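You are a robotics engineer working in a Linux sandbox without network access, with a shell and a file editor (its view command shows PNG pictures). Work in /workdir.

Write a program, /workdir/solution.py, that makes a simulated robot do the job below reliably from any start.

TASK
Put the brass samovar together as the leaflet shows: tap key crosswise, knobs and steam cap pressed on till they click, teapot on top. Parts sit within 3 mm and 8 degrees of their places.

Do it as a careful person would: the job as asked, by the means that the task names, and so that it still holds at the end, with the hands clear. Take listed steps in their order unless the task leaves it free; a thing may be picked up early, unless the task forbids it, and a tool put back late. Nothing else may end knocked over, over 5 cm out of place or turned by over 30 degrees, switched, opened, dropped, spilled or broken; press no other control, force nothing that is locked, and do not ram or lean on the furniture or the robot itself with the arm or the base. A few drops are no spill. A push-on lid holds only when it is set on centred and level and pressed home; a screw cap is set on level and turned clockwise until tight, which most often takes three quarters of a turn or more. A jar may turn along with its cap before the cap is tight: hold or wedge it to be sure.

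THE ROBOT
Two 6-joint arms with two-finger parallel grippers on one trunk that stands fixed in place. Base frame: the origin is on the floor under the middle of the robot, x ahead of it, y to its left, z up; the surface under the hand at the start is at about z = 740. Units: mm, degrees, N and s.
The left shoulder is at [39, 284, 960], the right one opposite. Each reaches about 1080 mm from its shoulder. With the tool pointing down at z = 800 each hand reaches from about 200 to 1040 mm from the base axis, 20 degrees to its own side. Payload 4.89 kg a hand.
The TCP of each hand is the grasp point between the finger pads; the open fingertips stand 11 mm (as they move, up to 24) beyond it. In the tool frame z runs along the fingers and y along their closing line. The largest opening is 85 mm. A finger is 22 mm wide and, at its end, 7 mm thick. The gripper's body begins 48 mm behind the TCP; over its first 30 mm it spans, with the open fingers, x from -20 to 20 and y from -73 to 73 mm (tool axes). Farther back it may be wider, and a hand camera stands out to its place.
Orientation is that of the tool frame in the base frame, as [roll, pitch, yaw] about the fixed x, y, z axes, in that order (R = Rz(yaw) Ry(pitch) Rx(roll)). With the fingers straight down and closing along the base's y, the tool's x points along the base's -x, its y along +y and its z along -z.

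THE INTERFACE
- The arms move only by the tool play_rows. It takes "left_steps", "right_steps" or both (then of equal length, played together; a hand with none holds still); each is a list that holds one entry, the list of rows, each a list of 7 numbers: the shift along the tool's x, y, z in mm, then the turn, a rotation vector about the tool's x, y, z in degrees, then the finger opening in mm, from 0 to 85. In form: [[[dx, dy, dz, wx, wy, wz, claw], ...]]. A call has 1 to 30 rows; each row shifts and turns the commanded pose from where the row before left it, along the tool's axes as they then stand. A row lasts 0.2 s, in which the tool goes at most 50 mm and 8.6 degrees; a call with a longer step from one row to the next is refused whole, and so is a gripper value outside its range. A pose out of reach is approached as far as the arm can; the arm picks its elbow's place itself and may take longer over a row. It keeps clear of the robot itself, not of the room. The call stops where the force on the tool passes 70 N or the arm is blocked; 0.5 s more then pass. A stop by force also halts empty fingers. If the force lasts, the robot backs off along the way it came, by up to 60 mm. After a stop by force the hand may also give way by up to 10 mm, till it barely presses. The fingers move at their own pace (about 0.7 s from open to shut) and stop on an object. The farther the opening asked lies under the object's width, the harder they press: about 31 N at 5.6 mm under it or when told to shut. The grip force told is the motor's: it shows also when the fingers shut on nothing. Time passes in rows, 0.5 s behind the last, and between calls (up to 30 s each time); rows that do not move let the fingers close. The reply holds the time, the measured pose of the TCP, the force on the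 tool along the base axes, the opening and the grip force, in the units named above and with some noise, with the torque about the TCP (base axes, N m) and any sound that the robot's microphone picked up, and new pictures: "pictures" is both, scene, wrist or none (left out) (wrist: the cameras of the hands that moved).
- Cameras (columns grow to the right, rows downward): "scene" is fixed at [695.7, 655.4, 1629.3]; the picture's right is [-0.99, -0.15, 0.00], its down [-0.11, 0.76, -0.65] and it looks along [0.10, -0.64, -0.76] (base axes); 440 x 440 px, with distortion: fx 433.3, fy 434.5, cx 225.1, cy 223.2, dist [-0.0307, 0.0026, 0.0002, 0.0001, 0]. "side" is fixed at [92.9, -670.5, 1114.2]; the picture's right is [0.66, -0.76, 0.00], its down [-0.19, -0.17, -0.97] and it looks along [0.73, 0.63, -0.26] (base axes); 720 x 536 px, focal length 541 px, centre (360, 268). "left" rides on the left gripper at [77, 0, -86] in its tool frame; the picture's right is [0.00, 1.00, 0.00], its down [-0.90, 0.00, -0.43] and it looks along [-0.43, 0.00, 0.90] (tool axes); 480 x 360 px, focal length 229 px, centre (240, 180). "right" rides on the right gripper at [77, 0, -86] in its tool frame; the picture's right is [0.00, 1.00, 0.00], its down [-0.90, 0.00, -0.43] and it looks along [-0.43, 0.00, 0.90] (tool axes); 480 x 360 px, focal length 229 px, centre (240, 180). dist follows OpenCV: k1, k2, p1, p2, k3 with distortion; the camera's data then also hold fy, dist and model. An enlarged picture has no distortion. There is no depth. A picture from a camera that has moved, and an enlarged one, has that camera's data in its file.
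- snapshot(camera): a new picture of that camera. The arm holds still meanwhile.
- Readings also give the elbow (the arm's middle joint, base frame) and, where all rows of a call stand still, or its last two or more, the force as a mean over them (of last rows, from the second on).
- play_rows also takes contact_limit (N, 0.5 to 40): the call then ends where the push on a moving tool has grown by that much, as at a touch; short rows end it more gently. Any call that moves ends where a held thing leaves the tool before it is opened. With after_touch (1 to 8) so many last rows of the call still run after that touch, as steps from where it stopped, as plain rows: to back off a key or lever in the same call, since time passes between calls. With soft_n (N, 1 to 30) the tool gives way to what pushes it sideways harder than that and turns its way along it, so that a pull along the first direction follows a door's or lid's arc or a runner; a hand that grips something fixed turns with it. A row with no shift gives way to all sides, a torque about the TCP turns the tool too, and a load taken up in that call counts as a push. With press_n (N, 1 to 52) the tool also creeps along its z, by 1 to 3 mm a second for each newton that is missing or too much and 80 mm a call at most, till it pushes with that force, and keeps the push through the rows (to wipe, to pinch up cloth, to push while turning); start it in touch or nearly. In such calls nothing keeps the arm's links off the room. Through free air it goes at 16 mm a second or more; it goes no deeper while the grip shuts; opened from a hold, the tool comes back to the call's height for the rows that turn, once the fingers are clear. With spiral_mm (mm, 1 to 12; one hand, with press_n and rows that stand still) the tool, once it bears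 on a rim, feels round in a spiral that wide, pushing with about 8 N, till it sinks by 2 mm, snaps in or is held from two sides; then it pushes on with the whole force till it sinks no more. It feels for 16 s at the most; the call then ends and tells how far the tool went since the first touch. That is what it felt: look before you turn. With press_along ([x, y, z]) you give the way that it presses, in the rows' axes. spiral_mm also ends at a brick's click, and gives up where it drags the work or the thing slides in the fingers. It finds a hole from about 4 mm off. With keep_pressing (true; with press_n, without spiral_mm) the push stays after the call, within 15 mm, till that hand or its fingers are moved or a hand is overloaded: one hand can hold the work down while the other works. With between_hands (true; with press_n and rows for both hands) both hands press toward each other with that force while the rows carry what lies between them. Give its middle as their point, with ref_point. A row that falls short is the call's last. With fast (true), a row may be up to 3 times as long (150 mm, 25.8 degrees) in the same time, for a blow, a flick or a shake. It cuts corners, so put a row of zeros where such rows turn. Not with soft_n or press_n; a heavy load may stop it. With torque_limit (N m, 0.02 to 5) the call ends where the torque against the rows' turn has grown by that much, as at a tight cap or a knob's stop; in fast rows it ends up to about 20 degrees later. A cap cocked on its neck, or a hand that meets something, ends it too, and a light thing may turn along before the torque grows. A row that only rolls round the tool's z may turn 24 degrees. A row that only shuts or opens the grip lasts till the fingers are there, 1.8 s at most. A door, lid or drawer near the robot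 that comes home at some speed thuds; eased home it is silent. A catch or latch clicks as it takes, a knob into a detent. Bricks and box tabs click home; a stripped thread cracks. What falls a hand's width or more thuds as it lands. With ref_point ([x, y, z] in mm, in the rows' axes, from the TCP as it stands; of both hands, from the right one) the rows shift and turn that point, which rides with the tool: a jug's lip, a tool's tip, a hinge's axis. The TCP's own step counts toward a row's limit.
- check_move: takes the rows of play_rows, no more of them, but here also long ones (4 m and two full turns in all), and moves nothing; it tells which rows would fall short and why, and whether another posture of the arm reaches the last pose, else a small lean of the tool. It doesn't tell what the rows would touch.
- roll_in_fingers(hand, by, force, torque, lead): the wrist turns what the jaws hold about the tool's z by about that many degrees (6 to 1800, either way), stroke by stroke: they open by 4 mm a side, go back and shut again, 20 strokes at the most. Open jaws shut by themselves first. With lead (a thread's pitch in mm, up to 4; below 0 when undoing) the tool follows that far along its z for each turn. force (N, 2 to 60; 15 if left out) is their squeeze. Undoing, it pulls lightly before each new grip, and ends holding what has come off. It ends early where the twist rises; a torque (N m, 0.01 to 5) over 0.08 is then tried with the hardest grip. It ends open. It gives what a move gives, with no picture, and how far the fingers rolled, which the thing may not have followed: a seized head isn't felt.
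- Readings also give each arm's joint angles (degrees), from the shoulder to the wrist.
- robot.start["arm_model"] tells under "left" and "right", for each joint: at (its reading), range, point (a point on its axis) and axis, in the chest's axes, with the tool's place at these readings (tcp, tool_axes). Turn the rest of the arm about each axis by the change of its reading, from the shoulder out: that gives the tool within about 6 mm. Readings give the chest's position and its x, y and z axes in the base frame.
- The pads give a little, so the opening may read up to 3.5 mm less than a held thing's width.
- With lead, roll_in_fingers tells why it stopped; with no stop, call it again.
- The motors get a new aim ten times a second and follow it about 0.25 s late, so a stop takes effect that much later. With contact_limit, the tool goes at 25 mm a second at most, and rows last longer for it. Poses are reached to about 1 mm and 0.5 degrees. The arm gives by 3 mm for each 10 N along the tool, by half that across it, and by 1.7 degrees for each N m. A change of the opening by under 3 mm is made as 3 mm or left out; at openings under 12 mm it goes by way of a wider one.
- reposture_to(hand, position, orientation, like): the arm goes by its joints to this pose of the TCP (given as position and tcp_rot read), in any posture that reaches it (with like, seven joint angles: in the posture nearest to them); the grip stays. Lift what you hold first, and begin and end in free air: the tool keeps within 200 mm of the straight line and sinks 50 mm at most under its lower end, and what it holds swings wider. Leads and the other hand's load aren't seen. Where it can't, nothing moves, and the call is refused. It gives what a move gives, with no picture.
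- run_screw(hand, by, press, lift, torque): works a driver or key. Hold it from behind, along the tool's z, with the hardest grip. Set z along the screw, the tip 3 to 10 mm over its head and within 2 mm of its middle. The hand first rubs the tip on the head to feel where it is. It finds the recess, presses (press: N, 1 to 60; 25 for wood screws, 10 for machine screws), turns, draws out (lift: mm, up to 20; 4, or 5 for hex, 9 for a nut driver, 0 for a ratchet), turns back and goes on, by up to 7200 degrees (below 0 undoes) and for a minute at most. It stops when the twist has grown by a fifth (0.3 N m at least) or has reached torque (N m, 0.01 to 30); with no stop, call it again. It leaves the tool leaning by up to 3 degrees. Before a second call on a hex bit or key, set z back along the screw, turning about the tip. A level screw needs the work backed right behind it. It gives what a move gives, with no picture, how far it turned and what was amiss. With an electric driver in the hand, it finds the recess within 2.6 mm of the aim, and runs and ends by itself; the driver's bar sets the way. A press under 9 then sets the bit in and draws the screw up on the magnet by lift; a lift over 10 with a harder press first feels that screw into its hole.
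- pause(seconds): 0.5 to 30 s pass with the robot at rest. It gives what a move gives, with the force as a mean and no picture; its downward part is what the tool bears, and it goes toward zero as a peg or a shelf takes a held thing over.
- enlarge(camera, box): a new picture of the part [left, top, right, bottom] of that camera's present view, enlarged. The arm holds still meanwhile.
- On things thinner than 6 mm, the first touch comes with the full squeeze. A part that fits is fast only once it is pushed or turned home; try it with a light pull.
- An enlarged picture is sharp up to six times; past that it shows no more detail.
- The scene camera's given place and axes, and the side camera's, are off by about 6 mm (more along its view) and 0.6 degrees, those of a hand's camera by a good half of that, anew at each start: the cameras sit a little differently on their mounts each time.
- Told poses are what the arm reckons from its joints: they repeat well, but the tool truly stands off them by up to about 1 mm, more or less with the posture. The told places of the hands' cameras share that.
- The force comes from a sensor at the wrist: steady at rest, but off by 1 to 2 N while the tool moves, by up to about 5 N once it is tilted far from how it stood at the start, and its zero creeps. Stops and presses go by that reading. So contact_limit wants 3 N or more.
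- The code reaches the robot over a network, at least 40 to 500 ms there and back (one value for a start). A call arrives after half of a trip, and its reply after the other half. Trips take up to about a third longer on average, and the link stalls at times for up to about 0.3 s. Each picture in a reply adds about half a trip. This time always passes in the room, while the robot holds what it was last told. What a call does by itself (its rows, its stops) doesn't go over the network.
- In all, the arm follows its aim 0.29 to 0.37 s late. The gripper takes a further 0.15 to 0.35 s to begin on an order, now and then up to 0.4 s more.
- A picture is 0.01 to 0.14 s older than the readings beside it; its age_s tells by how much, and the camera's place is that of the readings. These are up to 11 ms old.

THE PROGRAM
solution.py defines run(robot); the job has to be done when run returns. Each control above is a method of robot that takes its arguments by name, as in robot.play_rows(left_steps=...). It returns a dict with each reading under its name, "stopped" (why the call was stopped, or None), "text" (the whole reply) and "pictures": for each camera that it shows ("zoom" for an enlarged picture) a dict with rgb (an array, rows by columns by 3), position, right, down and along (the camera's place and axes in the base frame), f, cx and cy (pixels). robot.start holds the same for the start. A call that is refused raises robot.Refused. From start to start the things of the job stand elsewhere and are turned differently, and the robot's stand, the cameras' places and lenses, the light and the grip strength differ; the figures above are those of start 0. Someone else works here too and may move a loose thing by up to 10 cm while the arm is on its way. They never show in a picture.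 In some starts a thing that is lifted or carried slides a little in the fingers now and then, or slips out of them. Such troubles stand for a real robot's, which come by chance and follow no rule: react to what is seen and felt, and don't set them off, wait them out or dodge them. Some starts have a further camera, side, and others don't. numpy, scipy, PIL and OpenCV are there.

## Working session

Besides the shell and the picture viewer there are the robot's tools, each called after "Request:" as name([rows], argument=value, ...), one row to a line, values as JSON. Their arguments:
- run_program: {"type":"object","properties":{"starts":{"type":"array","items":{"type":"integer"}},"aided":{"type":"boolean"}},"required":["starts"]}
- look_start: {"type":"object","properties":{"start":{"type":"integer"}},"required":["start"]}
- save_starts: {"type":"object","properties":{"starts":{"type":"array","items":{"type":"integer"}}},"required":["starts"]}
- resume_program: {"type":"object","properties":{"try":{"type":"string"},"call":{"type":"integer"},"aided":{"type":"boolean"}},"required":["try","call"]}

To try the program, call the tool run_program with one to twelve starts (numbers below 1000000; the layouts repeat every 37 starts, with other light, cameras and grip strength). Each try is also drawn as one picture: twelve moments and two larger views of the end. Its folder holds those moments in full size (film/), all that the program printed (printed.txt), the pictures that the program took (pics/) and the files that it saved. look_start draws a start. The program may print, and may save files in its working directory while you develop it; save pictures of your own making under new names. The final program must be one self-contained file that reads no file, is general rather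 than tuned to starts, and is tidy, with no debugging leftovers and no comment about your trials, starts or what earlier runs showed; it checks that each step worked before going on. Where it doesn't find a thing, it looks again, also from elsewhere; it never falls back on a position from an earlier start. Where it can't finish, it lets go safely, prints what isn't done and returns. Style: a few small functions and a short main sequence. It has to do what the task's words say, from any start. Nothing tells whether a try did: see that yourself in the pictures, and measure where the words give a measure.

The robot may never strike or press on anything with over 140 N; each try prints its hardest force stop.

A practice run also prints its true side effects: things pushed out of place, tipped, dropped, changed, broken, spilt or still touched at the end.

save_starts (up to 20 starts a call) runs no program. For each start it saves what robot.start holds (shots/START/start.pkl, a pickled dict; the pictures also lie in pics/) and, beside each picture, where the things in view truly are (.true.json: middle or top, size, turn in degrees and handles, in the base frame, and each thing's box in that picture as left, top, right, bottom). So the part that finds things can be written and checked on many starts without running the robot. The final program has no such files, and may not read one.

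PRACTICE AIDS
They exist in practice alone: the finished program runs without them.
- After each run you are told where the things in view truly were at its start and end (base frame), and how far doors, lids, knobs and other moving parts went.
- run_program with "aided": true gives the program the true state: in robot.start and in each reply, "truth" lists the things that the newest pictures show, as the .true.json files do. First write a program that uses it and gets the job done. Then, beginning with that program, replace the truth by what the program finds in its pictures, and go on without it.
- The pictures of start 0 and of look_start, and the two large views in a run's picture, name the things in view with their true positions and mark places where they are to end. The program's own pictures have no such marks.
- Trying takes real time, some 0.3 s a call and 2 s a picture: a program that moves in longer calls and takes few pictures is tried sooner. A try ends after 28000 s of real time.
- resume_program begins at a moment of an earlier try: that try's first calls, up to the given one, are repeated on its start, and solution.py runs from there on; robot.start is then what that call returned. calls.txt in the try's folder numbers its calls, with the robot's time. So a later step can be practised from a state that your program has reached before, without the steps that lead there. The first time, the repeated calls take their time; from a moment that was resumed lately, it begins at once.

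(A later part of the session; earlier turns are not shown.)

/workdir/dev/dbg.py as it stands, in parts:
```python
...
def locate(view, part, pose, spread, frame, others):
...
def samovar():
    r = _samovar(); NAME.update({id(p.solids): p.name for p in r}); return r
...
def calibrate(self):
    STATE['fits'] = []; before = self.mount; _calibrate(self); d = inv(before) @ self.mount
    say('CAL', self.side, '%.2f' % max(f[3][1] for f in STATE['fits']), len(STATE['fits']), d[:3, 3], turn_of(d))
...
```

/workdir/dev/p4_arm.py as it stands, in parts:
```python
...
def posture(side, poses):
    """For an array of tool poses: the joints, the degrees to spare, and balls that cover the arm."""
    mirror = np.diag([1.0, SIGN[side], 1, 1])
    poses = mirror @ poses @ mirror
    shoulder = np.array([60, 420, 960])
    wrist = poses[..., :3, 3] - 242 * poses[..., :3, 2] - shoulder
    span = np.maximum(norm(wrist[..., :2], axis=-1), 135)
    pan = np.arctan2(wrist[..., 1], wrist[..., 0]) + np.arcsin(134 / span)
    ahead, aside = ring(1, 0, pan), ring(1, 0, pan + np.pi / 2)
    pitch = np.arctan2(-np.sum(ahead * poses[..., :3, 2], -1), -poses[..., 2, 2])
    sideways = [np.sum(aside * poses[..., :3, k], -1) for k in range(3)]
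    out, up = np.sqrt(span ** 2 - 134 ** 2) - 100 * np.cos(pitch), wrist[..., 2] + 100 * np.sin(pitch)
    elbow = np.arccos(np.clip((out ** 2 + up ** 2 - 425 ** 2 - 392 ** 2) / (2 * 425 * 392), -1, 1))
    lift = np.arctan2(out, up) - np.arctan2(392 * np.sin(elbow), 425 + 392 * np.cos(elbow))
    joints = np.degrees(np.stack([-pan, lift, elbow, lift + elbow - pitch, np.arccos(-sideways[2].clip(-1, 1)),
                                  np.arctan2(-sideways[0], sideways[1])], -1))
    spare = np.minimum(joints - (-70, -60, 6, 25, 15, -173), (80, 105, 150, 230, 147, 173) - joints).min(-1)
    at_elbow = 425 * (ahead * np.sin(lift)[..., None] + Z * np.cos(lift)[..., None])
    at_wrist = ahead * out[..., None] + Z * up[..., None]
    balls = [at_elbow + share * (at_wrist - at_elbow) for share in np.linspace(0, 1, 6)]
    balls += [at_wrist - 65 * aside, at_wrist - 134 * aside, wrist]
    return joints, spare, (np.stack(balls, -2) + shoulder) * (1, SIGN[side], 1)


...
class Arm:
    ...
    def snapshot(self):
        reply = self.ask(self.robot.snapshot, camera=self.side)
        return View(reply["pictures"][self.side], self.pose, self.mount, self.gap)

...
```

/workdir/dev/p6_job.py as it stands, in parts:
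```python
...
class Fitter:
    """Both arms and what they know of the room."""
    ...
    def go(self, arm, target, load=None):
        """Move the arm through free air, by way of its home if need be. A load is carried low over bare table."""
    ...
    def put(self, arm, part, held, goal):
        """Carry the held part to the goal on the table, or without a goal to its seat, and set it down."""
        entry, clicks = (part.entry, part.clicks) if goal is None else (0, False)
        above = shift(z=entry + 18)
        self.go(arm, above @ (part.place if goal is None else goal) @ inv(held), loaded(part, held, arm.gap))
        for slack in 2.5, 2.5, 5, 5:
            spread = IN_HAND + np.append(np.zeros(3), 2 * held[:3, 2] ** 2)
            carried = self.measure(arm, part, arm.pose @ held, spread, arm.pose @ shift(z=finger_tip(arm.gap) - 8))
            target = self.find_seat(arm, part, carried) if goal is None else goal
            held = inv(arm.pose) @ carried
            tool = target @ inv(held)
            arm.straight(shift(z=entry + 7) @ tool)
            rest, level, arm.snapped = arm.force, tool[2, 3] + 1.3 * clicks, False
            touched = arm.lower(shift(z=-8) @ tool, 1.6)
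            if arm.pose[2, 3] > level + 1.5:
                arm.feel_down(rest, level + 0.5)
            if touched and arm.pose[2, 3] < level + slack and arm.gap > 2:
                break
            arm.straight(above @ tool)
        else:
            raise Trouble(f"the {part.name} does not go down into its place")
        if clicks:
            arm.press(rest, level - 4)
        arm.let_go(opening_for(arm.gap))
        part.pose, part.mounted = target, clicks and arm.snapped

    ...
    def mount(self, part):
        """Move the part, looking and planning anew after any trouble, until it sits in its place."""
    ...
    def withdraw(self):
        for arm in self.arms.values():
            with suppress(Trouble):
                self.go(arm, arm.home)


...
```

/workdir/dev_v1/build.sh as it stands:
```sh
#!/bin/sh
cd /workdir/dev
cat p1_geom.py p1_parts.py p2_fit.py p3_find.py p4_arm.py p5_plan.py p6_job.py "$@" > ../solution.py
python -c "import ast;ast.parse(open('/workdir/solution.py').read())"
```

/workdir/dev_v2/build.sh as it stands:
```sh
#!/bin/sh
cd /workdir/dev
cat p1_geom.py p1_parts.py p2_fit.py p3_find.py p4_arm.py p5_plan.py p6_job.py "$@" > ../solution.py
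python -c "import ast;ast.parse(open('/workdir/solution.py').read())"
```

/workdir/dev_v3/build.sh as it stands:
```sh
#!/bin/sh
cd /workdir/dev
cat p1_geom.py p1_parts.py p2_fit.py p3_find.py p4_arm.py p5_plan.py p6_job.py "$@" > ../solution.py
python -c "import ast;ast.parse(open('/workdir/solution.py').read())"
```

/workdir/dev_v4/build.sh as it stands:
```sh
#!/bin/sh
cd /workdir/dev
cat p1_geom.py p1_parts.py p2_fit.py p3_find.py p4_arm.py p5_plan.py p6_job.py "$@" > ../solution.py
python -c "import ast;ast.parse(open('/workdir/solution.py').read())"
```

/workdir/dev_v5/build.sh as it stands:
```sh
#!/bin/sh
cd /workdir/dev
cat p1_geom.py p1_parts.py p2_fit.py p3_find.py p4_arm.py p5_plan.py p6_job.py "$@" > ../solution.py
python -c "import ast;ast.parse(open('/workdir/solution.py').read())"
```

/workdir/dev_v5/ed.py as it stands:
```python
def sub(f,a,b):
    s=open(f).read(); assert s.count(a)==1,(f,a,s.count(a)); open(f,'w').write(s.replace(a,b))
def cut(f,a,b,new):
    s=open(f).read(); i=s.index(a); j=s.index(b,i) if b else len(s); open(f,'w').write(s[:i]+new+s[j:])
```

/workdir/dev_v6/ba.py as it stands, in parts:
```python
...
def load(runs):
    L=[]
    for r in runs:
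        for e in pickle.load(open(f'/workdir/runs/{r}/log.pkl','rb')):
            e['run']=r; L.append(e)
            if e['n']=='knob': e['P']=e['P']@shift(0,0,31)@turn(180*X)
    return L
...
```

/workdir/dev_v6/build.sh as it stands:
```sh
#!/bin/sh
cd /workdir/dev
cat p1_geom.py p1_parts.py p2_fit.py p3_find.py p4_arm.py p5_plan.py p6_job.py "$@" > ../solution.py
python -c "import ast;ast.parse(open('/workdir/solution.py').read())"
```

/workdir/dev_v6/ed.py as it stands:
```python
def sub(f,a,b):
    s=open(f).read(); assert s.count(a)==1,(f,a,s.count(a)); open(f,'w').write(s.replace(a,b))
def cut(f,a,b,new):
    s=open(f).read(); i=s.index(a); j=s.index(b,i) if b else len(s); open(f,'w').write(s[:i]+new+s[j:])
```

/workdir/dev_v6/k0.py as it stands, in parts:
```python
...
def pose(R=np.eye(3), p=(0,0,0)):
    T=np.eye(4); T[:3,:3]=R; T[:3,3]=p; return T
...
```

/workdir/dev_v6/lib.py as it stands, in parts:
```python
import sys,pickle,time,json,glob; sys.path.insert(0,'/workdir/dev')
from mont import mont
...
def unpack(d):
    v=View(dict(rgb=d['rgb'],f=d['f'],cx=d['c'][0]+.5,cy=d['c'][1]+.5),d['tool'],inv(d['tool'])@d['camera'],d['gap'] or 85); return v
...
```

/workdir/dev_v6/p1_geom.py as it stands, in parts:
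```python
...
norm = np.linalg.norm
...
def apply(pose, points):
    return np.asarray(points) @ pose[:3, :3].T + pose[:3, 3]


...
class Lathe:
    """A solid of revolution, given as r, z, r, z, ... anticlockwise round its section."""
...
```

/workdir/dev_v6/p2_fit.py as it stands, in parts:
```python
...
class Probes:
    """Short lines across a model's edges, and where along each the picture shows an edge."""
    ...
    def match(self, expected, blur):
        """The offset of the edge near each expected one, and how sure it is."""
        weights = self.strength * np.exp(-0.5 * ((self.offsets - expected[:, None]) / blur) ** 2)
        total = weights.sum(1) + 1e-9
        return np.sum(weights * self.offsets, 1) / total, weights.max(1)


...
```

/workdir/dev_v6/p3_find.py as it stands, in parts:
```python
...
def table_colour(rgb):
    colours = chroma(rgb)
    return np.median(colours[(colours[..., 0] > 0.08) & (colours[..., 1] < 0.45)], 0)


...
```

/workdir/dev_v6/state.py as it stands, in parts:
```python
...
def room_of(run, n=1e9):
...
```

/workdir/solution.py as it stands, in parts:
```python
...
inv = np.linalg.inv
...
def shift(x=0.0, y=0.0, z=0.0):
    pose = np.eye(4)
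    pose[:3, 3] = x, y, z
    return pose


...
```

View /tmp/m.png

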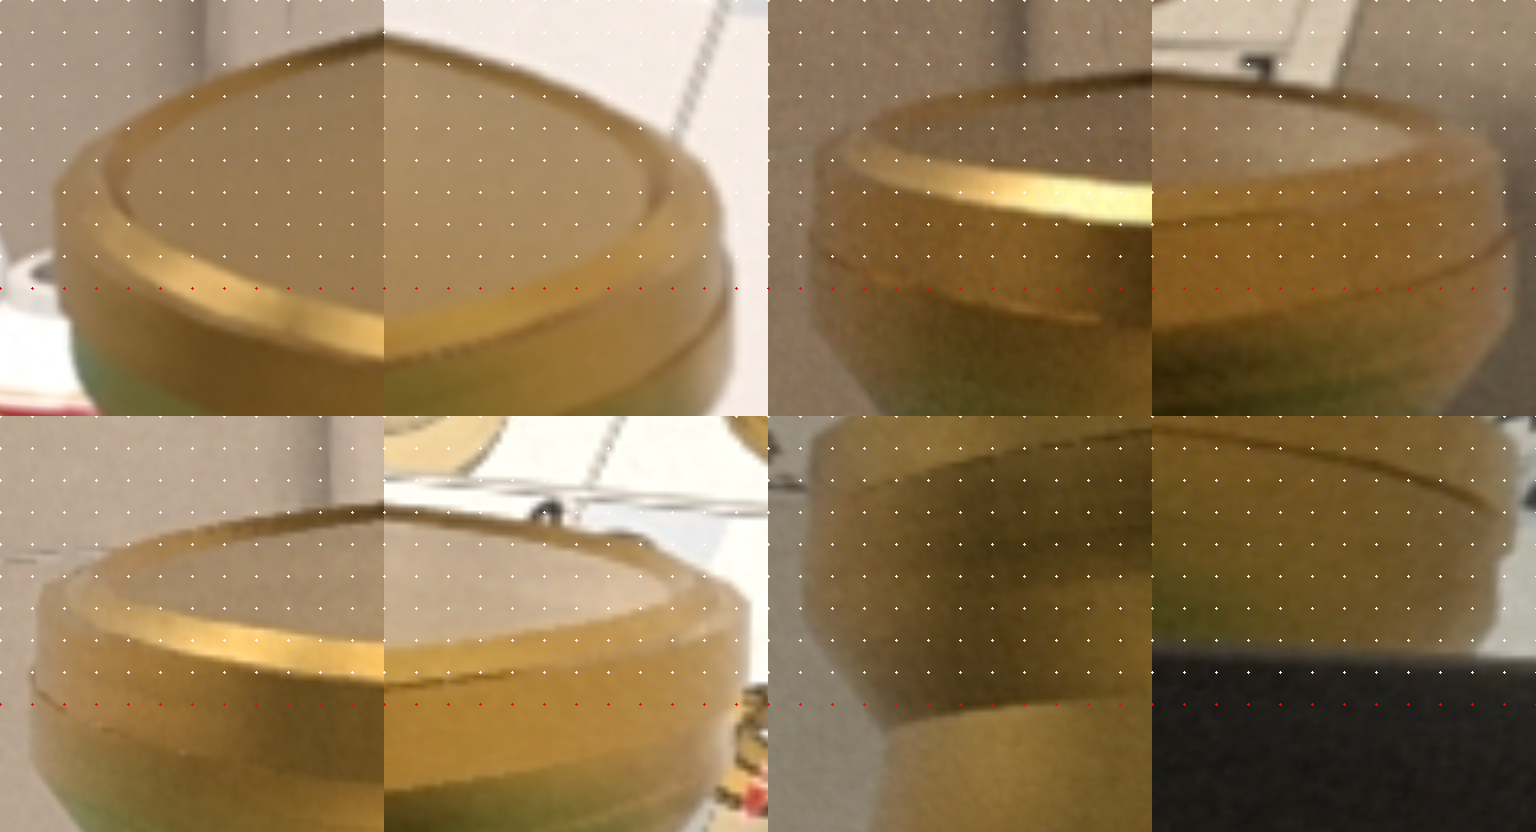

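```bash
cd /workdir/dev; cat > trim2.py <<'E'
from lib import *
P={p.name:p for p in samovar()}; lid=P['lid']; E=pickle.load(open('/tmp/lidseat.pkl','rb'))
IN_SEAT=np.array([1,1,.5,0,0,1]); pins=lid.solids[1:]
V={'old':(64,5,64,10),'a':(64,5,64,8.8,62.6,10.2),'b':(64,4.5,64,8.5,62.5,10),'c':(64,4.5,64,9,62.5,10.5),'d':(64,4.5,64,8.8,62.6,10.4,61,10),'e':(64,4.5,64,9,63,10), 'f':(63.8,4.5,63.8,8.8,62.4,10.3)}
for k,rim in V.items():
    lid.solids=[Lathe(53,0,55,0,56,1,56,rim[1],*rim,28.4,10,28.4,27.3,23.8,27.3,23.8,6,53,6,53,0),*pins]; R=[]
    for e in E:
        v=unpack(e['view']); d=e['pose'][:3,3]+10*Z-v.eye; el=np.degrees(np.arctan2(-d[2],norm(d[:2]))); u=d[:2]/norm(d[:2])
        others=[(P[n].solids,p) for n,p in e['others']]
        got=locate(v,lid,e['pose'],IN_SEAT,None,others); L=Probes(v,lid.solids,got,others); sup=L.match(np.zeros(len(L.points)),1.5)[1].mean()
        pin=apply(got,[-48,0,10])-apply(e['pose'],[-48,0,10]); R.append((el,pin[:2]@u,pin[0]*u[1]-pin[1]*u[0],pin[2],sup))
    R=np.array(R)
    for name,m in (('low',R[:,0]<8),('mid',(R[:,0]>=8)&(R[:,0]<40)),('high',R[:,0]>40)): print(k,name,m.sum(),'mean',R[m,1:].mean(0),'sd',R[m,1:4].std(0),'max',np.abs(R[m,1]).max().round(1),end=' | ' if 0 else '\n')
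E
OMP_NUM_THREADS=1 python trim2.py
```

```text
old low 8 mean [0.99 0.08 0.15 0.63] sd [0.71 0.68 0.51] max 2.0
old mid 16 mean [ 0.62 -0.35  0.36  0.68] sd [0.47 0.31 0.38] max 1.6
old high 16 mean [-0.3   0.24 -0.27  0.72] sd [0.51 0.52 0.35] max 1.3
a low 8 mean [2.75 0.41 0.9  0.6 ] sd [2.35 1.67 0.49] max 6.6
a mid 16 mean [ 0.72 -0.25  0.61  0.55] sd [1.78 0.98 0.42] max 4.8
a high 16 mean [-0.33  0.6   0.88  0.68] sd [0.52 0.48 0.5 ] max 1.5
b low 8 mean [ 2.08 -0.43  1.08  0.57] sd [2.65 0.39 0.6 ] max 8.9
b mid 16 mean [ 0.72 -0.38  0.59  0.55] sd [1.92 0.58 0.51] max 5.9
b high 16 mean [-0.18  0.74  1.    0.66] sd [0.47 0.54 0.58] max 1.1
c low 8 mean [ 3.45 -0.63  0.81  0.63] sd [1.31 0.6  0.55] max 6.0
c mid 16 mean [ 2.56 -0.56  0.58  0.62] sd [0.68 0.47 0.32] max 3.6
c high 16 mean [-0.28  0.58  0.69  0.68] sd [0.53 0.47 0.54] max 1.4Traceback (most recent call last):
  File "/workdir/dev/trim2.py", line 10, in <module>
    got=locate(v,lid,e['pose'],IN_SEAT,None,others); L=Probes(v,lid.solids,got,others); sup=L.match(np.zeros(len(L.points)),1.5)[1].mean()
  File "p2_fit.py", line 119, in locate
    raise Trouble(f"the {part.name} is not where it should be")
lib.Trouble: the lid is not where it should be
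```

```bash
cd /workdir/dev; python - <<'E'
from ed import *
sub('p6_job.py','''        for slack in 2.5, 2.5, 5, 5:
''','''        for slack, offset in (2.5, 0), (2.5, -1.3), (5, 1.3), (5, 0):
''')
sub('p6_job.py','''            tool = target @ inv(held)
''','''            tool = shift(*offset * np.cross(arm.pose[:3, 1], Z)) @ target @ inv(held)
''')
sub('p6_job.py','''        """Carry the held part to the goal on the table, or without a goal to its seat, and set it down."""
''','''        """Carry the held part to the goal on the table, or without a goal to its seat, and set it down.

        Further tries aim a little nearer or farther, since the camera judges distance least well."""
''')
E
cat state.py; ls *.py | tr '\n' ' '; ls -t /workdir/runs/03[678]*/solution.py | head -3; tail -32 $(ls -t /workdir/runs/03[678]*/solution.py | head -1) | cut -c1-220
```

```text
from lib import *
from tplan import describe
def room_of(run, n=1e9):
    room=Room(); P={p.name:p for p in room.parts}
    for e in logs(run):
        if e['n']>n: break
        if e['kind']=='chart':
            room.leaflet,room.spots=e['leaflet'],e['spots']; room.inland=e.get('inland')
            if room.inland is None:
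                m=np.zeros((321,164),np.uint8); c=((room.spots[:,:2]-(480,-800))/5).astype(int); m[c[:,1],c[:,0]]=1
                m=np.uint8(cv2.distanceTransform(1-m,cv2.DIST_L2,3)<16); room.inland=5*cv2.distanceTransform(m,cv2.DIST_L2,3)
            for k,p in e['others']: P[k].pose=p
            room.sort_knobs()
        elif e['kind'] in('blob',) and e['got'] is not None and len(room.spots): P[e['name']].pose=e['got']
        elif e['kind'] in('table','put  ','seat ') and len(room.spots):
            for k,p in e['others']:
                if 'knob' not in k and e['kind']!='seat ': P[k].pose=p
            ks=[p for k,p in e['others'] if 'knob' in k]
            if len(ks)==2 and e['kind']!='seat ': P['left knob'].pose,P['right knob'].pose=ks
            P[e['name']].pose=e['got']
    return room,P
ba.py c1.py c2.py cal.py dbg.py e1.py e2.py e3.py e4.py ed.py inject.py inject_end.py inject_seat.py k0.py kin_test.py lib.py mc.py mc2.py ml.py models0.py mont.py ov.py p1_geom.py p1_parts.py p2_fit.py p3_find.py p4_arm.py p5_plan.py p6_job.py probe_self.py probe_self2.py real.py rect.py refine.py showprobe.py stable.py state.py sv.py t1.py t2.py t24.py t3.py t4.py t5.py t6.py t7.py tb.py tb2.py tchk.py tid.py tplan.py trim.py trim2.py tv.py x1.py /workdir/runs/038_start223/solution.py
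/workdir/runs/037_start200/solution.py
/workdir/runs/036_start200/solution.py
_scan = Fitter.scan
def scan(self, arm, sightings):
    known = [(p.name, p.pose) for p in self.room.known()]; say('SCAN', arm.side, arm.pose[:3, 3], 'missing', len(self.room.missing())); n = STATE['n']; STATE['gap'] = arm.gap
    m = _scan(self, arm, sightings); LOG.append(dict(kind='scan', n=n, view=pack(m.view), green=arm.green, others=known)); return m
Fitter.scan = scan
_chart = Room.chart
def chart(self, survey):
    _chart(self, survey); LOG.append(dict(kind='chart', n=STATE['n'], leaflet=self.leaflet, spots=self.spots, inland=self.inland, others=[(p.name, p.pose) for p in self.known()]))
Room.chart = chart
class Spy:
    def __init__(self, robot): self.robot = robot; self.start = robot.start; self.Refused = robot.Refused
    def __getattr__(self, name):
        def call(**k):
            r = getattr(self.robot, name)(**k); STATE['n'] += 1; STATE['t'] = r.get('t', STATE['t']); return r
        return call
_run = run
def run(robot):
    try: _run(Spy(robot))
    except Exception: say(traceback.format_exc()); print(traceback.format_exc()[-300:])
    say('END'); pickle.dump(LOG, open('log.pkl', 'wb'))

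import base64, zlib
def _run(robot):
    still=[[[0,0,0,0,0,0,85]]*2]
    robot.start=robot.play_rows(left_steps=still,right_steps=still,pictures="wrist")
    fitter=Fitter(robot); room=fitter.room
    room.leaflet,room.spots,room.inland,poses=pickle.loads(zlib.decompress(base64.b64decode("eJzs3QucXPP9//GRuKz7lDRdBAdBxG0QsYlETs4nYXNfESyCcV9EDFKiVAeRbHRtp5W2W4LjUt1q6r+/KpamNUVbrWIaQVTpKtXUNVpt0zZt/+ezez7fse+ZNysu2cS
    for i,(p,q) in enumerate(zip(room.parts,poses)): p.pose=q; p.mounted=2<=i<8
    for arm in fitter.arms.values():
        fitter.go(arm,arm.home); arm.calibrate(); arm.green=table_colour(arm.snapshot().rgb)
    for p in room.parts[8:]: fitter.mount(p)
    fitter.withdraw()
```

```bash
cd /workdir/dev; cat > mkresume.py <<'E'
from state import *
import base64, zlib
run,n,first,last=sys.argv[1],int(sys.argv[2]),int(sys.argv[3]),int(sys.argv[4])
room,P=room_of(run,n)
blob=base64.b64encode(zlib.compress(pickle.dumps((room.leaflet,room.spots,room.inland,[p.pose for p in room.parts])))).decode()
open('resume.py','w').write(f'''
import base64, zlib
def _run(robot):
    still=[[[0,0,0,0,0,0,85]]*2]
    robot.start=robot.play_rows(left_steps=still,right_steps=still,pictures="wrist")
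    fitter=Fitter(robot); room=fitter.room
    room.leaflet,room.spots,room.inland,poses=pickle.loads(zlib.decompress(base64.b64decode("{blob}")))
    for i,(p,q) in enumerate(zip(room.parts,poses)): p.pose=q; p.mounted=2<=i<{first}
    for arm in sorted(fitter.arms.values(), key=lambda a: not a.away):
        fitter.go(arm,arm.home); arm.calibrate(); arm.green=table_colour(arm.snapshot().rgb)
    for p in room.parts[{first}:{last}]: fitter.mount(p)
    fitter.withdraw()
''')
E
python mkresume.py 051_start236 135 6 8 && ./build.sh dbg.py resume.py
```

```text
(no output)
```

Request:
resume_program(try="051_start236", call=135)

```text
start 236: the program ran to its end; ended at 463 s after 50 calls; force stops 0; side effects: none; picture: runs/052_start236/film.png
truly, at the start (base frame, mm): fire grate middle [979.0, 143.0, 755.0], turned 100.0 degrees; samovar urn middle [879.0, 377.0, 824.0], turned 86.0 degrees; tap key middle [694.0, 35.0, 768.0], turned 55.0 degrees; samovar lid middle [851.0, -138.0, 753.0], turned 11.0 degrees; samovar crown middle [662.0, -281.0, 756.0], turned 180.0 degrees; small teapot middle [799.0, -322.0, 773.0], turned 20.0 degrees; small teapot lid middle [721.0, 149.0, 755.0], turned 178.0 degrees; lid knob middle [703.0, 84.0, 751.0], turned -165.0 degrees; lid knob middle [645.0, -30.0, 751.0], turned -99.0 degrees; steam cap middle [660.0, -127.0, 748.0], turned 38.0 degrees; key block middle [655.0, 280.0, 753.0], turned -90.0 degrees; samovar stand middle [820.0, 50.0, 767.0], turned -90.0 degrees
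truly, at the end (base frame, mm): fire grate middle [820.0, 51.0, 785.0], turned 91.0 degrees; samovar urn middle [791.0, 49.0, 865.0], turned -90.0 degrees; tap key middle [729.0, 48.0, 848.0], turned 90.0 degrees; samovar lid middle [819.0, 49.0, 918.0], turned -90.0 degrees; samovar crown middle [662.0, -281.0, 756.0], turned 180.0 degrees; small teapot middle [799.0, -322.0, 773.0], turned 20.0 degrees; small teapot lid middle [721.0, 149.0, 755.0], turned 178.0 degrees; lid knob middle [819.0, 97.0, 931.0], turned 97.0 degrees; lid knob middle [818.0, 1.0, 931.0], turned -121.0 degrees; steam cap middle [660.0, -127.0, 748.0], turned 38.0 degrees; key block middle [655.0, 280.0, 753.0], turned -90.0 degrees
```

```bash
cd /workdir/dev; python mkresume.py 051_start57 128 6 8 && ./build.sh dbg.py resume.py
```

```text
(no output)
```

Request:
resume_program(try="051_start57", call=128)

```text
start 57: the program ran to its end; ended at 417 s after 56 calls; force stops 0; side effects: none; picture: runs/053_start57/film.png
truly, at the start (base frame, mm): fire grate middle [662.0, 16.0, 755.0], turned -19.0 degrees; samovar urn middle [913.0, 341.0, 824.0], turned 133.0 degrees; tap key middle [611.0, -72.0, 768.0], turned 41.0 degrees; samovar lid middle [911.0, -165.0, 753.0], turned -30.0 degrees; samovar crown middle [742.0, -327.0, 756.0], turned -80.0 degrees; small teapot middle [956.0, -350.0, 773.0], turned 64.0 degrees; small teapot lid middle [729.0, 401.0, 755.0], turned 62.0 degrees; lid knob middle [773.0, -159.0, 751.0], turned 142.0 degrees; lid knob middle [922.0, -10.0, 751.0], turned 137.0 degrees; steam cap middle [654.0, -406.0, 748.0], turned 54.0 degrees; key block middle [655.0, 230.0, 753.0], turned -90.0 degrees; samovar stand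 middle [820.0, 0.0, 767.0], turned -90.0 degrees
truly, at the end (base frame, mm): fire grate middle [820.0, -1.0, 785.0], turned -158.0 degrees; samovar urn middle [792.0, -1.0, 865.0], turned -90.0 degrees; tap key middle [730.0, 0.0, 848.0], turned -90.0 degrees; samovar lid middle [821.0, -1.0, 918.0], turned -90.0 degrees; samovar crown middle [742.0, -327.0, 756.0], turned -80.0 degrees; small teapot middle [956.0, -350.0, 773.0], turned 64.0 degrees; small teapot lid middle [729.0, 401.0, 755.0], turned 62.0 degrees; lid knob middle [821.0, -49.0, 931.0], turned -131.0 degrees; lid knob middle [822.0, 47.0, 931.0], turned 140.0 degrees; steam cap middle [654.0, -406.0, 748.0], turned 54.0 degrees
```

```bash
cd /workdir/dev; ./build.sh; cd ../runs; for r in 052_* 053_*; do echo == $r; grep -E "TROUBLE|DO |PLAN|lower|look (hand|seat)|heard" $r/dbg.txt | cut -c1-150; done
```

```text
== 052_start236
  356 #9 PLAN left knob left w 21.8 SEAT az155 tilt20 q6 -7 sp54 -> az-50 tilt70 q6 -22 sp27 0.5s
  372 #13     lower z 769.8 to go [ 0.5 -0.  -0.3] F [0.6 0.2 0.5] gap 36.5  
  383 #17   look hand  left knob sup 0.87 0.86 0.86 d [ 0.3 -0.  -0.3] [ 0.2  0.3 -0. ] at [818.2  98.  943. ] 
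  383 #18   look seat  lid sup 0.56 0.58 0.58 d [ 0.2 -0.9  0.2] [-0.   0.  -0.2] at [818.8  49.2 904.6] 
  390 #20     lower z 941.0 to go [ 0.4  0.5 -9.4] F [ 2.3 -1.3 -0.2] gap 21.5 touch 
  397 #25     press z 939.1 to go [-0.  -0.6 -9.1] F [ 1.3 -1.1 18.1] gap 21.5  ['heard: snap']
  403 #28 PLAN right knob right w 21.8 SEAT az-99 tilt20 q6 -51 sp41 -> az60 tilt70 q6 -24 sp26 1.1s
  424 #33     lower z 769.9 to go [ 0.1 -0.4  0.5] F [-1.6 -0.1  0. ] gap 36.5  
  434 #37   look hand  right knob sup 0.83 0.83 0.83 d [ 0.3  0.1 -0.1] [-0.5  0.3  0.1] at [817.9   1.2 942.4] 
  434 #38   look seat  lid sup 0.56 0.56 0.56 d [-0.1 -0.5  0.8] [-0.   0.  -0.3] at [818.7  48.7 905.2] 
  440 #40     lower z 942.7 to go [ 0.4 -0.3 -8.8] F [ 1.  -1.7 -2.5] gap 22.0 touch 
  448 #45     press z 940.0 to go [ 0.8  0.4 -8.3] F [ 1.5 -2.3 14. ] gap 22.0  ['heard: snap']
== 053_start57
  309 #9 PLAN left knob left w 21.8 SEAT az120 tilt20 q6 -48 sp42 -> az-50 tilt70 q6 -19 sp27 0.4s
  324 #13     lower z 769.7 to go [-0.6 -0.5 -0.6] F [ 1.1 -0.1  1.4] gap 36.5  
  334 #17   look hand  left knob sup 0.86 0.86 0.85 d [0.8 0.8 1. ] [-1.3 -0.3 -0.1] at [822.7  49.1 942.8] 
  334 #18   look seat  lid sup 0.70 0.69 0.70 d [ 0.6 -1.6  0. ] [ 0.   0.  -0.2] at [821.4  -1.6 904.6] 
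  338 #20     lower z 950.2 to go [ -0.9  -0.6 -16.8] F [ 0.5 -1.3  0.4] gap 21.6 touch 
  356 #32     press z 940.8 to go [  1.1  -1.1 -11.3] F [-1.6  0.3 21.6] gap 21.6  ['heard: snap']
  361 #35 PLAN right knob right w 21.8 SEAT az142 tilt30 q6 37 sp44 -> az50 tilt60 q6 -26 sp38 0.3s
  380 #40     lower z 769.8 to go [-0.   0.2 -1.2] F [-0.1  2.   0.5] gap 36.0  
  393 #45   look hand  right knob sup 0.83 0.83 0.83 d [-0.2  0.3  0.2] [-0.7 -0.4  0. ] at [822.3 -49.6 945.1] 
  393 #46   look seat  lid sup 0.68 0.67 0.68 d [0.6 1.5 1.4] [-0.   0.  -0.3] at [821.9  -0.1 905.9] 
  399 #48     lower z 945.0 to go [ 0.3  0.8 -8.5] F [ 5.5 -2.7  0.2] gap 22.1 touch 
  403 #51     press z 943.7 to go [ 0.3 -0.1 -5.3] F [ 3.7 -2.9  8.7] gap 22.1  ['heard: snap']
```

```bash
cd /workdir/dev; cat > inject_bias.py <<'E'

_find_seat = Fitter.find_seat
def find_seat(self, arm, part, carried):
    return shift(*1.6 * np.cross(arm.pose[:3, 1], Z)) @ _find_seat(self, arm, part, carried)
Fitter.find_seat = find_seat
E
python mkresume.py 051_start236 135 6 12 && ./build.sh dbg.py inject_bias.py resume.py
```

```text
(no output)
```

Request:
resume_program(try="051_start236", call=135)

```text
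start 236: the program ran to its end; ended at 1305 s after 416 calls; force stops 0; side effects: none; picture: runs/054_start236/film.png
truly, at the start (base frame, mm): fire grate middle [979.0, 143.0, 755.0], turned 100.0 degrees; samovar urn middle [879.0, 377.0, 824.0], turned 86.0 degrees; tap key middle [694.0, 35.0, 768.0], turned 55.0 degrees; samovar lid middle [851.0, -138.0, 753.0], turned 11.0 degrees; samovar crown middle [662.0, -281.0, 756.0], turned 180.0 degrees; small teapot middle [799.0, -322.0, 773.0], turned 20.0 degrees; small teapot lid middle [721.0, 149.0, 755.0], turned 178.0 degrees; lid knob middle [703.0, 84.0, 751.0], turned -165.0 degrees; lid knob middle [645.0, -30.0, 751.0], turned -99.0 degrees; steam cap middle [660.0, -127.0, 748.0], turned 38.0 degrees; key block middle [655.0, 280.0, 753.0], turned -90.0 degrees; samovar stand middle [820.0, 50.0, 767.0], turned -90.0 degrees
truly, at the end (base frame, mm): samovar urn middle [791.0, 49.0, 865.0], turned -89.0 degrees; tap key middle [730.0, 48.0, 848.0], turned 91.0 degrees; samovar lid middle [820.0, 50.0, 918.0], turned -89.0 degrees; samovar crown middle [821.0, 49.0, 951.0], turned -166.0 degrees; small teapot middle [822.0, 51.0, 986.0], turned -89.0 degrees; small teapot lid middle [824.0, 50.0, 1027.0], turned -134.0 degrees; lid knob middle [820.0, 98.0, 931.0], turned 87.0 degrees; lid knob middle [821.0, 2.0, 931.0], turned 91.0 degrees; steam cap middle [868.0, 51.0, 928.0], turned 6.0 degrees; key block middle [655.0, 280.0, 753.0], turned -90.0 degrees
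```

```bash
cd /workdir/dev; ./build.sh; cd ../runs; for r in 054_*; do echo == $r; grep -E "TROUBLE|DO |PLAN|lower.*touch|look (seat|put)|heard" $r/dbg.txt | cut -c1-140; done
```

```text
== 054_start236
  356 #9 PLAN left knob left w 21.8 SEAT az155 tilt20 q6 -7 sp54 -> az-50 tilt70 q6 -22 sp27 0.5s
  382 #18   look seat  lid sup 0.57 0.58 0.58 d [-0.  -0.8  0.3] [-0.   0.  -0.3] at [818.6  49.2 904.7] 
  388 #20     lower z 950.1 to go [ -0.2   0.  -17.4] F [ 1.6 -1.7  0.2] gap 21.5 touch 
  398 #28   look seat  lid sup 0.56 0.57 0.57 d [ 0.7 -0.4  0.4] [-0.  0. -0.] at [819.3  48.8 904.8] 
  403 #30     lower z 950.0 to go [ -0.8  -0.1 -17.5] F [ 2.3 -1.4 -0.2] gap 21.5 touch 
  413 #38   look seat  lid sup 0.57 0.58 0.58 d [ 0.2 -0.5  0.2] [-0.   0.  -0.1] at [819.4  48.4 904.6] 
  418 #40     lower z 950.2 to go [  0.5  -0.3 -17.7] F [ 2.4 -2.1  0.2] gap 21.5 touch 
  429 #49   look seat  lid sup 0.56 0.56 0.56 d [-0.  -0.1  0.3] [-0.   0.   0.1] at [819.4  48.3 904.7] 
  434 #51     lower z 949.8 to go [ -0.3   0.1 -17.3] F [ 2.3 -1.8 -0.5] gap 21.5 touch 
  446 #58 DO put_back
  457 #61     lower z 769.8 to go [  0.7  -0.2 -30.1] F [ 0.3 -0.3  0.2] gap 21.5 touch 
  461 #63 TROUBLE in move : the left knob does not go down into its place
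  466 #66 PLAN left knob left w 21.8 SEAT az156 tilt20 q6 -7 sp55 -> az-50 tilt70 q6 -22 sp27 4.4s
  495 #75   look seat  lid sup 0.55 0.55 0.55 d [0.3 0.1 0.1] [-0.   0.  -0.1] at [819.6  48.3 904.5] 
  500 #77     lower z 952.0 to go [  0.3   0.2 -16.5] F [ 1.8 -1.5 -0.3] gap 21.5 touch 
  512 #86   look seat  lid sup 0.56 0.56 0.56 d [-0.1 -0.1  0.2] [-0. -0.  0.] at [819.6  48.3 904.6] 
  517 #88     lower z 952.0 to go [  0.4   1.  -17.2] F [ 2.2 -1.7 -0.7] gap 21.5 touch 
  527 #96   look seat  lid sup 0.56 0.56 0.56 d [-0.1  0.1  0.5] [-0.  -0.   0.1] at [819.5  48.4 904.9] 
  532 #98     lower z 951.8 to go [  0.1  -1.1 -17.1] F [ 1.8 -1.3 -0.8] gap 21.5 touch 
  544 #107   look seat  lid sup 0.57 0.57 0.57 d [0.2 0.1 0.2] [-0.  -0.   0.1] at [819.7  48.5 904.6] 
  549 #109     lower z 951.8 to go [  0.8  -0.  -17.7] F [ 1.8 -1.9 -0.8] gap 21.5 touch 
  559 #115 DO put_back
  570 #118     lower z 770.3 to go [ -0.9  -0.3 -30.1] F [ 0.7 -0.2  0.9] gap 21.5 touch 
  574 #120 TROUBLE in move : the left knob does not go down into its place
  578 #123 PLAN left knob left w 21.8 SEAT az155 tilt20 q6 -8 sp54 -> az-50 tilt70 q6 -22 sp27 9.9s
  613 #132   look seat  lid sup 0.55 0.55 0.55 d [ 0.  -0.   0.2] [-0.  0. -0.] at [819.7  48.5 904.6] 
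  618 #134     lower z 951.8 to go [  0.4   0.9 -17.3] F [ 2.2 -1.6 -0.5] gap 21.5 touch 
  628 #142   look seat  lid sup 0.60 0.60 0.60 d [-0.2 -0.2  0.2] [ 0.  -0.  -0.1] at [819.5  48.3 904.6] 
  633 #144     lower z 951.5 to go [ -0.3   0.4 -17.5] F [ 2.3 -1.5 -0.6] gap 21.5 touch 
  643 #152   look seat  lid sup 0.61 0.61 0.62 d [ 0.2 -0.2  0. ] [ 0.  -0.   0.1] at [819.8  48.1 904.5] 
  648 #154     lower z 951.9 to go [  0.4  -0.2 -17.8] F [ 2.1 -1.1 -0.7] gap 21.5 touch 
  660 #163   look seat  lid sup 0.59 0.59 0.58 d [-0.2  0.2  0.3] [ 0.  -0.  -0.1] at [819.6  48.3 904.7] 
  665 #165     lower z 951.5 to go [  0.1   1.  -17.8] F [ 2.  -1.  -0.3] gap 21.5 touch 
  675 #171 DO put_back
  686 #174     lower z 771.8 to go [  1.8   0.2 -32.8] F [ 0.5 -0.3  1.1] gap 21.5 touch 
  690 #176 TROUBLE in move : the left knob does not go down into its place
  694 #179 PLAN left knob left w 21.8 ('rest', array([646.7, 112.1, 750.9]), 0) az-20 tilt0 q6 -8 sp50 -> az-60 tilt0 q6 45 sp57 10.5s
  733 #189     lower z 770.7 to go [-0.2 -0.6 -8.7] F [1.1 0.  0.6] gap 21.5 touch 
  737 #191 PLAN left knob left w 21.8 SEAT az-150 tilt20 q6 38 sp60 -> az-50 tilt70 q6 -22 sp27 0.6s
  761 #200   look seat  lid sup 0.55 0.55 0.55 d [-0.1  0.1  0.2] [-0. -0. -0.] at [819.5  48.4 904.6] 
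  766 #202     lower z 950.1 to go [  0.4   2.2 -17.5] F [ 2.2 -1.3 -0.1] gap 21.5 touch 
  776 #210   look seat  lid sup 0.54 0.54 0.54 d [ 0.1 -0.   0.2] [-0.   0.   0.2] at [819.6  48.3 904.6] 
  781 #212     lower z 950.1 to go [  0.2  -0.3 -17.8] F [ 2.3 -1.3 -0.2] gap 21.5 touch 
  791 #220   look seat  lid sup 0.53 0.53 0.53 d [-0.2  0.5  0.3] [-0.  0. -0.] at [819.5  48.9 904.7] 
  796 #222     lower z 950.0 to go [ -0.4   0.2 -17.1] F [ 2.1 -1.6 -0.3] gap 21.5 touch 
  806 #230   look seat  lid sup 0.55 0.55 0.56 d [-0.1 -0.1  0.2] [-0.  0. -0.] at [819.4  48.7 904.6] 
  811 #232     lower z 950.0 to go [  0.3  -0.2 -17.5] F [ 2.4 -1.3  0.2] gap 21.5 touch 
  822 #239 DO put_back
  834 #242     lower z 770.2 to go [  0.8   1.7 -30.1] F [ 1.4 -0.5  0.7] gap 21.5 touch 
  838 #244 TROUBLE in move : the left knob does not go down into its place
  843 #247 PLAN left knob left w 21.8 SEAT az-150 tilt20 q6 -142 sp31 -> az-60 tilt70 q6 147 sp19 1.0s
  878 #257   look seat  lid sup 0.66 0.66 0.66 d [-1.3  1.  -0. ] [-0.   0.   0.2] at [818.1  49.7 904.4] 
  885 #259     lower z 942.2 to go [ 0.4  0.1 -9.9] F [ 2.5 -1.4 -0.4] gap 21.5 touch 
  891 #263     press z 940.5 to go [ 0.7 -1.4 -7.1] F [ 4.3 -0.5 17.9] gap 21.5  ['heard: snap']
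  897 #266 PLAN right knob right w 21.8 SEAT az-99 tilt20 q6 -51 sp41 -> az50 tilt70 q6 -16 sp27 1.1s
  926 #274 DO put_back
  931 #277 TROUBLE in move : the part slipped out of the right hand
  936 #280 PLAN right knob right w 21.8 SEAT az67 tilt40 q6 134 sp39 -> az51 tilt50 q6 -27 sp46 0.4s
  967 #290   look seat  lid sup 0.72 0.72 0.72 d [0.1 0.5 0.8] [-0.  -0.   0.5] at [818.1  50.3 905.2] 
  972 #292     lower z 956.2 to go [  0.8  -0.  -17.8] F [ 0.7 -1.1 -2.8] gap 22.0 touch 
  992 #304     press z 946.0 to go [-0.1  0.5 -9.8] F [-0.5 -3.2 15.2] gap 22.0  ['heard: snap']
  998 #307 PLAN steam cap right w 16.9 ('rest', array([ 668.7, -133.6,  748.4]), 0) az43 tilt0 q6 -24 sp56 -> az-120 tilt0 q6 43 sp57 11.7s
 1035 #317     lower z 769.4 to go [-0.9 -0.3 -9.3] F [-0.5  0.3  1. ] gap 16.8 touch 
 1040 #319 PLAN steam cap right w 16.9 ('rest', array([ 680. , -139.8,  740. ]), 1) az150 tilt60 q6 18 sp30 -> az120 tilt30 q6 -121 sp49 11.
 1082 #330     lower z 770.3 to go [-0.5  0.  -9.6] F [ 1.4  0.3 -0.9] gap 16.8 touch 
 1086 #332 PLAN steam cap left w 16.9 SEAT az-70 tilt10 q6 -39 sp49 -> az-18 tilt10 q6 -3 sp37 0.3s
 1118 #342   look seat  lid sup 0.67 0.67 0.68 d [0.7 0.8 0.1] [-0.   0.   0.5] at [818.8  51.  904.6] 
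 1125 #344     lower z 948.4 to go [ 0.2  1.2 -9.9] F [-1.5 -0.1  0.6] gap 16.8 touch 
 1143 #356   look put   steam cap sup 0.74 0.76 0.76 d [-0.1  0.4  2. ] [-0.2 -0.2  0. ] at [868.2  52.  917. ] 
 1143 #356 DO press_home
 1147 #358   look seat  steam cap sup 0.65 0.65 0.65 d [ 0.2 -0.2  0.6] [ 0. -0. -0.] at [868.4  51.8 916.8] 
 1154 #360     lower z 968.2 to go [ 0.2 -0.1 -2.5] F [0.5 0.1 4.4] gap 0.0 touch 
 1166 #368     press z 966.5 to go [ -0.2   0.5 -15.9] F [ 1.3  0.2 25.5] gap 0.0  ['heard: snap']
 1169 #370 PLAN crown left w 74 SEAT az-50 tilt10 q6 -9 sp32 -> az-30 tilt10 q6 -13 sp47 0.3s
 1195 #379   look seat  urn sup 0.70 0.70 0.70 d [-0.1  0.1  0. ] [-0.   0.   0.4] at [819.8  50.7 780.9] 
 1203 #381     lower z 975.5 to go [ 0.1  0.4 -8.7] F [ 0.4 -0.1  0.2] gap 71.2 touch 
 1207 #384   look put   crown sup 0.61 0.60 0.60 d [-0.3 -0.2  0.7] [ 0.  -0.2  0. ] at [820.9  49.7 935.3] 
 1207 #384 PLAN teapot right w 47.6 SEAT az120 tilt20 q6 -130 sp43 -> az11 tilt20 q6 13 sp38 0.2s
 1239 #394   look seat  crown sup 0.61 0.61 0.61 d [-0.2  0.2  0.4] [-0. -0. -0.] at [820.7  49.9 935. ] 
 1247 #396     lower z 1040.0 to go [-0.6  0.4 -9.3] F [-0.1  0.3 -0.8] gap 46.5 touch 
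 1251 #399   look put   teapot sup 0.76 0.76 0.76 d [-0.3  0.6  1. ] [-0.  -0.   0.2] at [821.9  50.8 953.8] 
 1251 #399   look put   teapot sup 0.76 0.76 0.76 d [-0.1  0.   0.1] [0. 0. 0.] at [821.8  50.8 953.9] 
 1251 #399 PLAN teapot lid left w 16 SEAT az-80 tilt10 q6 -72 sp60 -> az-29 tilt10 q6 -13 sp37 0.4s
 1284 #409   look seat  teapot sup 0.71 0.71 0.71 d [ 0.6 -0.   1. ] [-0.   0.  -0.3] at [822.4  50.8 953.3] 
 1292 #411     lower z 1061.4 to go [-0.1 -1.1 -7.4] F [ 0.6 -0.2  1. ] gap 15.2 touch 
 1296 #414   look put   teapot lid sup 0.67 0.67 0.67 d [ 0.   0.8 -0.4] [ 0.  -0.1  0. ] at [ 823.8   50.8 1012.4] 
```

```bash
cd /workdir/dev; sed -i 's/\*1.6 \*/*0.7 */' inject_bias.py; python mkresume.py 051_start236 135 6 7 && ./build.sh dbg.py inject_bias.py resume.py
```

```text
(no output)
```

Request:
resume_program(try="051_start236", call=135)

```text
start 236: the program ran to its end; ended at 421 s after 37 calls; force stops 0; side effects: none; picture: runs/055_start236/film.png
truly, at the start (base frame, mm): fire grate middle [979.0, 143.0, 755.0], turned 100.0 degrees; samovar urn middle [879.0, 377.0, 824.0], turned 86.0 degrees; tap key middle [694.0, 35.0, 768.0], turned 55.0 degrees; samovar lid middle [851.0, -138.0, 753.0], turned 11.0 degrees; samovar crown middle [662.0, -281.0, 756.0], turned 180.0 degrees; small teapot middle [799.0, -322.0, 773.0], turned 20.0 degrees; small teapot lid middle [721.0, 149.0, 755.0], turned 178.0 degrees; lid knob middle [703.0, 84.0, 751.0], turned -165.0 degrees; lid knob middle [645.0, -30.0, 751.0], turned -99.0 degrees; steam cap middle [660.0, -127.0, 748.0], turned 38.0 degrees; key block middle [655.0, 280.0, 753.0], turned -90.0 degrees; samovar stand middle [820.0, 50.0, 767.0], turned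 -90.0 degrees
truly, at the end (base frame, mm): samovar urn middle [791.0, 49.0, 865.0], turned -89.0 degrees; tap key middle [729.0, 48.0, 848.0], turned 90.0 degrees; samovar lid middle [819.0, 48.0, 918.0], turned -91.0 degrees; samovar crown middle [662.0, -281.0, 756.0], turned 180.0 degrees; small teapot middle [799.0, -322.0, 773.0], turned 20.0 degrees; small teapot lid middle [721.0, 149.0, 755.0], turned 178.0 degrees; lid knob middle [820.0, 96.0, 931.0], turned 97.0 degrees; lid knob middle [645.0, -30.0, 751.0], turned -99.0 degrees; steam cap middle [660.0, -127.0, 748.0], turned 38.0 degrees; key block middle [655.0, 280.0, 753.0], turned -90.0 degrees
```

```bash
cd /workdir/dev; python mkresume.py 051_start57 128 6 7 && ./build.sh dbg.py inject_bias.py resume.py
```

```text
(no output)
```

Request:
resume_program(try="051_start57", call=128)

```text
start 57: the program ran to its end; ended at 382 s after 47 calls; force stops 0; side effects: none; picture: runs/056_start57/film.png
truly, at the start (base frame, mm): fire grate middle [662.0, 16.0, 755.0], turned -19.0 degrees; samovar urn middle [913.0, 341.0, 824.0], turned 133.0 degrees; tap key middle [611.0, -72.0, 768.0], turned 41.0 degrees; samovar lid middle [911.0, -165.0, 753.0], turned -30.0 degrees; samovar crown middle [742.0, -327.0, 756.0], turned -80.0 degrees; small teapot middle [956.0, -350.0, 773.0], turned 64.0 degrees; small teapot lid middle [729.0, 401.0, 755.0], turned 62.0 degrees; lid knob middle [773.0, -159.0, 751.0], turned 142.0 degrees; lid knob middle [922.0, -10.0, 751.0], turned 137.0 degrees; steam cap middle [654.0, -406.0, 748.0], turned 54.0 degrees; key block middle [655.0, 230.0, 753.0], turned -90.0 degrees; samovar stand middle [820.0, 0.0, 767.0],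 turned -90.0 degrees
truly, at the end (base frame, mm): samovar urn middle [792.0, -1.0, 865.0], turned -90.0 degrees; tap key middle [730.0, 0.0, 848.0], turned -90.0 degrees; samovar lid middle [821.0, -2.0, 918.0], turned -91.0 degrees; samovar crown middle [742.0, -327.0, 756.0], turned -80.0 degrees; small teapot middle [956.0, -350.0, 773.0], turned 64.0 degrees; small teapot lid middle [729.0, 401.0, 755.0], turned 62.0 degrees; lid knob middle [773.0, -159.0, 751.0], turned 142.0 degrees; lid knob middle [822.0, 46.0, 931.0], turned 145.0 degrees; steam cap middle [654.0, -406.0, 748.0], turned 54.0 degrees
```

```bash
cd /workdir/dev; ./build.sh; cd ../runs; for r in 055_* 056_*; do echo == $r; grep -E "TROUBLE|DO |PLAN|lower.*touch|look (seat|put)|heard" $r/dbg.txt | cut -c1-140; done
```

```text
== 055_start236
  356 #9 PLAN left knob left w 21.8 SEAT az155 tilt20 q6 -7 sp54 -> az-50 tilt70 q6 -22 sp27 0.6s
  383 #18   look seat  lid sup 0.58 0.60 0.61 d [ 0.5 -1.1 -0.1] [-0.   0.  -0.2] at [819.1  48.9 904.3] 
  388 #20     lower z 951.7 to go [ -1.5  -0.9 -17.4] F [ 1.5 -1.7 -0.8] gap 21.5 touch 
  407 #32     press z 941.4 to go [ 0.6 -0.3 -9.7] F [ 2.8 -1.5 19.2] gap 21.5  ['heard: snap']
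== 056_start57
  309 #9 PLAN left knob left w 21.8 SEAT az120 tilt20 q6 -48 sp42 -> az-50 tilt70 q6 -19 sp27 0.4s
  334 #18   look seat  lid sup 0.67 0.68 0.69 d [ 0.3 -1.4  0.2] [ 0.   0.  -0.3] at [821.2  -1.4 904.7] 
  338 #20     lower z 949.6 to go [ -0.6  -1.1 -17. ] F [ 0.9 -1.2  1. ] gap 21.6 touch 
  347 #28   look seat  lid sup 0.68 0.69 0.69 d [ 0.4 -0.6  0.1] [-0.   0.   0.2] at [821.5  -2.  904.7] 
  352 #30     lower z 949.3 to go [  0.4   0.  -17.1] F [-0.2 -0.2  0.8] gap 21.6 touch 
  369 #42     press z 939.1 to go [  0.5  -1.  -10.5] F [ 0.   1.3 22.5] gap 21.6  ['heard: snap']
```

```bash
cd /workdir; rm -rf /tmp/oldlim; mkdir /tmp/oldlim; cp dev/*.py /tmp/oldlim/; cd /tmp/oldlim; sed -i "s#/workdir/dev/#/tmp/oldlim/#; s#'/workdir/dev'#'/tmp/oldlim'#" lib.py; sed -i 's/6, 25, 15, -173), (80, 105, 150, 230, 147, 173)/6, -40, 15, -173), (80, 105, 150, 260, 163, 173)/' p4_arm.py; grep -n "260, 163" p4_arm.py | cut -c1-60; export OMP_NUM_THREADS=1 OPENBLAS_NUM_THREADS=1; (timeout 550 python mc.py 0 16 "urn" > /tmp/a.txt 2>&1 & (timeout 300 python mc.py 0 16 "tap key"; timeout 100 python mc.py 12 13 "steam cap") > /tmp/b.txt 2>&1; wait); cat /tmp/a.txt /tmp/b.txt | cut -c1-110
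```

```text
32:    spare = np.minimum(joints - (-70, -60, 6, -40, 15, -1
   urn 1 FAIL (61, 78) at [932. 102.] rel [ 61. 153.] az 18 pull70@75(az-75/25) pull70@90(az-75/25) pull70@-90
   urn 2 FAIL (116, -30) at [882.  76.] rel [ 12. 126.] az -81 pull70@105(az-45/25) pull70@90(az0/0) pull70@90
   urn 4 OK (62, 120) at [935. 233.] rel [114. 184.] az 39 aside:tap key105 pull130@120(az-75/25) l45>0 l45>se
   urn 7 OK (116, 30) at [865. 171.] rel [ 44. 172.] az -88 pull70@135(az0/0) pull70@90(az0/0) l45>0 l45>seat 
   urn 12 FAIL (62, -120) at [911.  24.] rel [40. 75.] az -54 pull130@105(az-60/25) pull70@75(az-90/25) pull70
   urn 14 FAIL (88, -153) at [867. 177.] rel [ 47. 178.] az -12 pull70@135(az0/0) pull130@105(az0/0) pull70@90
   urn 15 FAIL (116, 30) at [1073.  119.] rel [199. 219.] az -15 NOPULL 12s
urn 11 of 16 legs 3.8 max 68s
   tap key 1 FAIL (101, 0) at [787. -72.] rel [-84. -21.] az -68 NOPULL 16s
   tap key 13 OK (69, 90) at [756.  76.] rel [-63.  77.] az -152 aside:teapot lid161 pull70@150(az-120/45) l4>
   tap key 15 FAIL (69, 90) at [746. -90.] rel [-127.   10.] az 26 aside:right knob43 aside:left knob197 pull1
tap key 14 of 16 legs 2.4 max 30s
   steam cap 12 FAIL (90, 0) at [958. -33.] rel [87. 18.] az -54 NOPULL 15s
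steam cap 0 of 1 legs 1.0 max 15s
```

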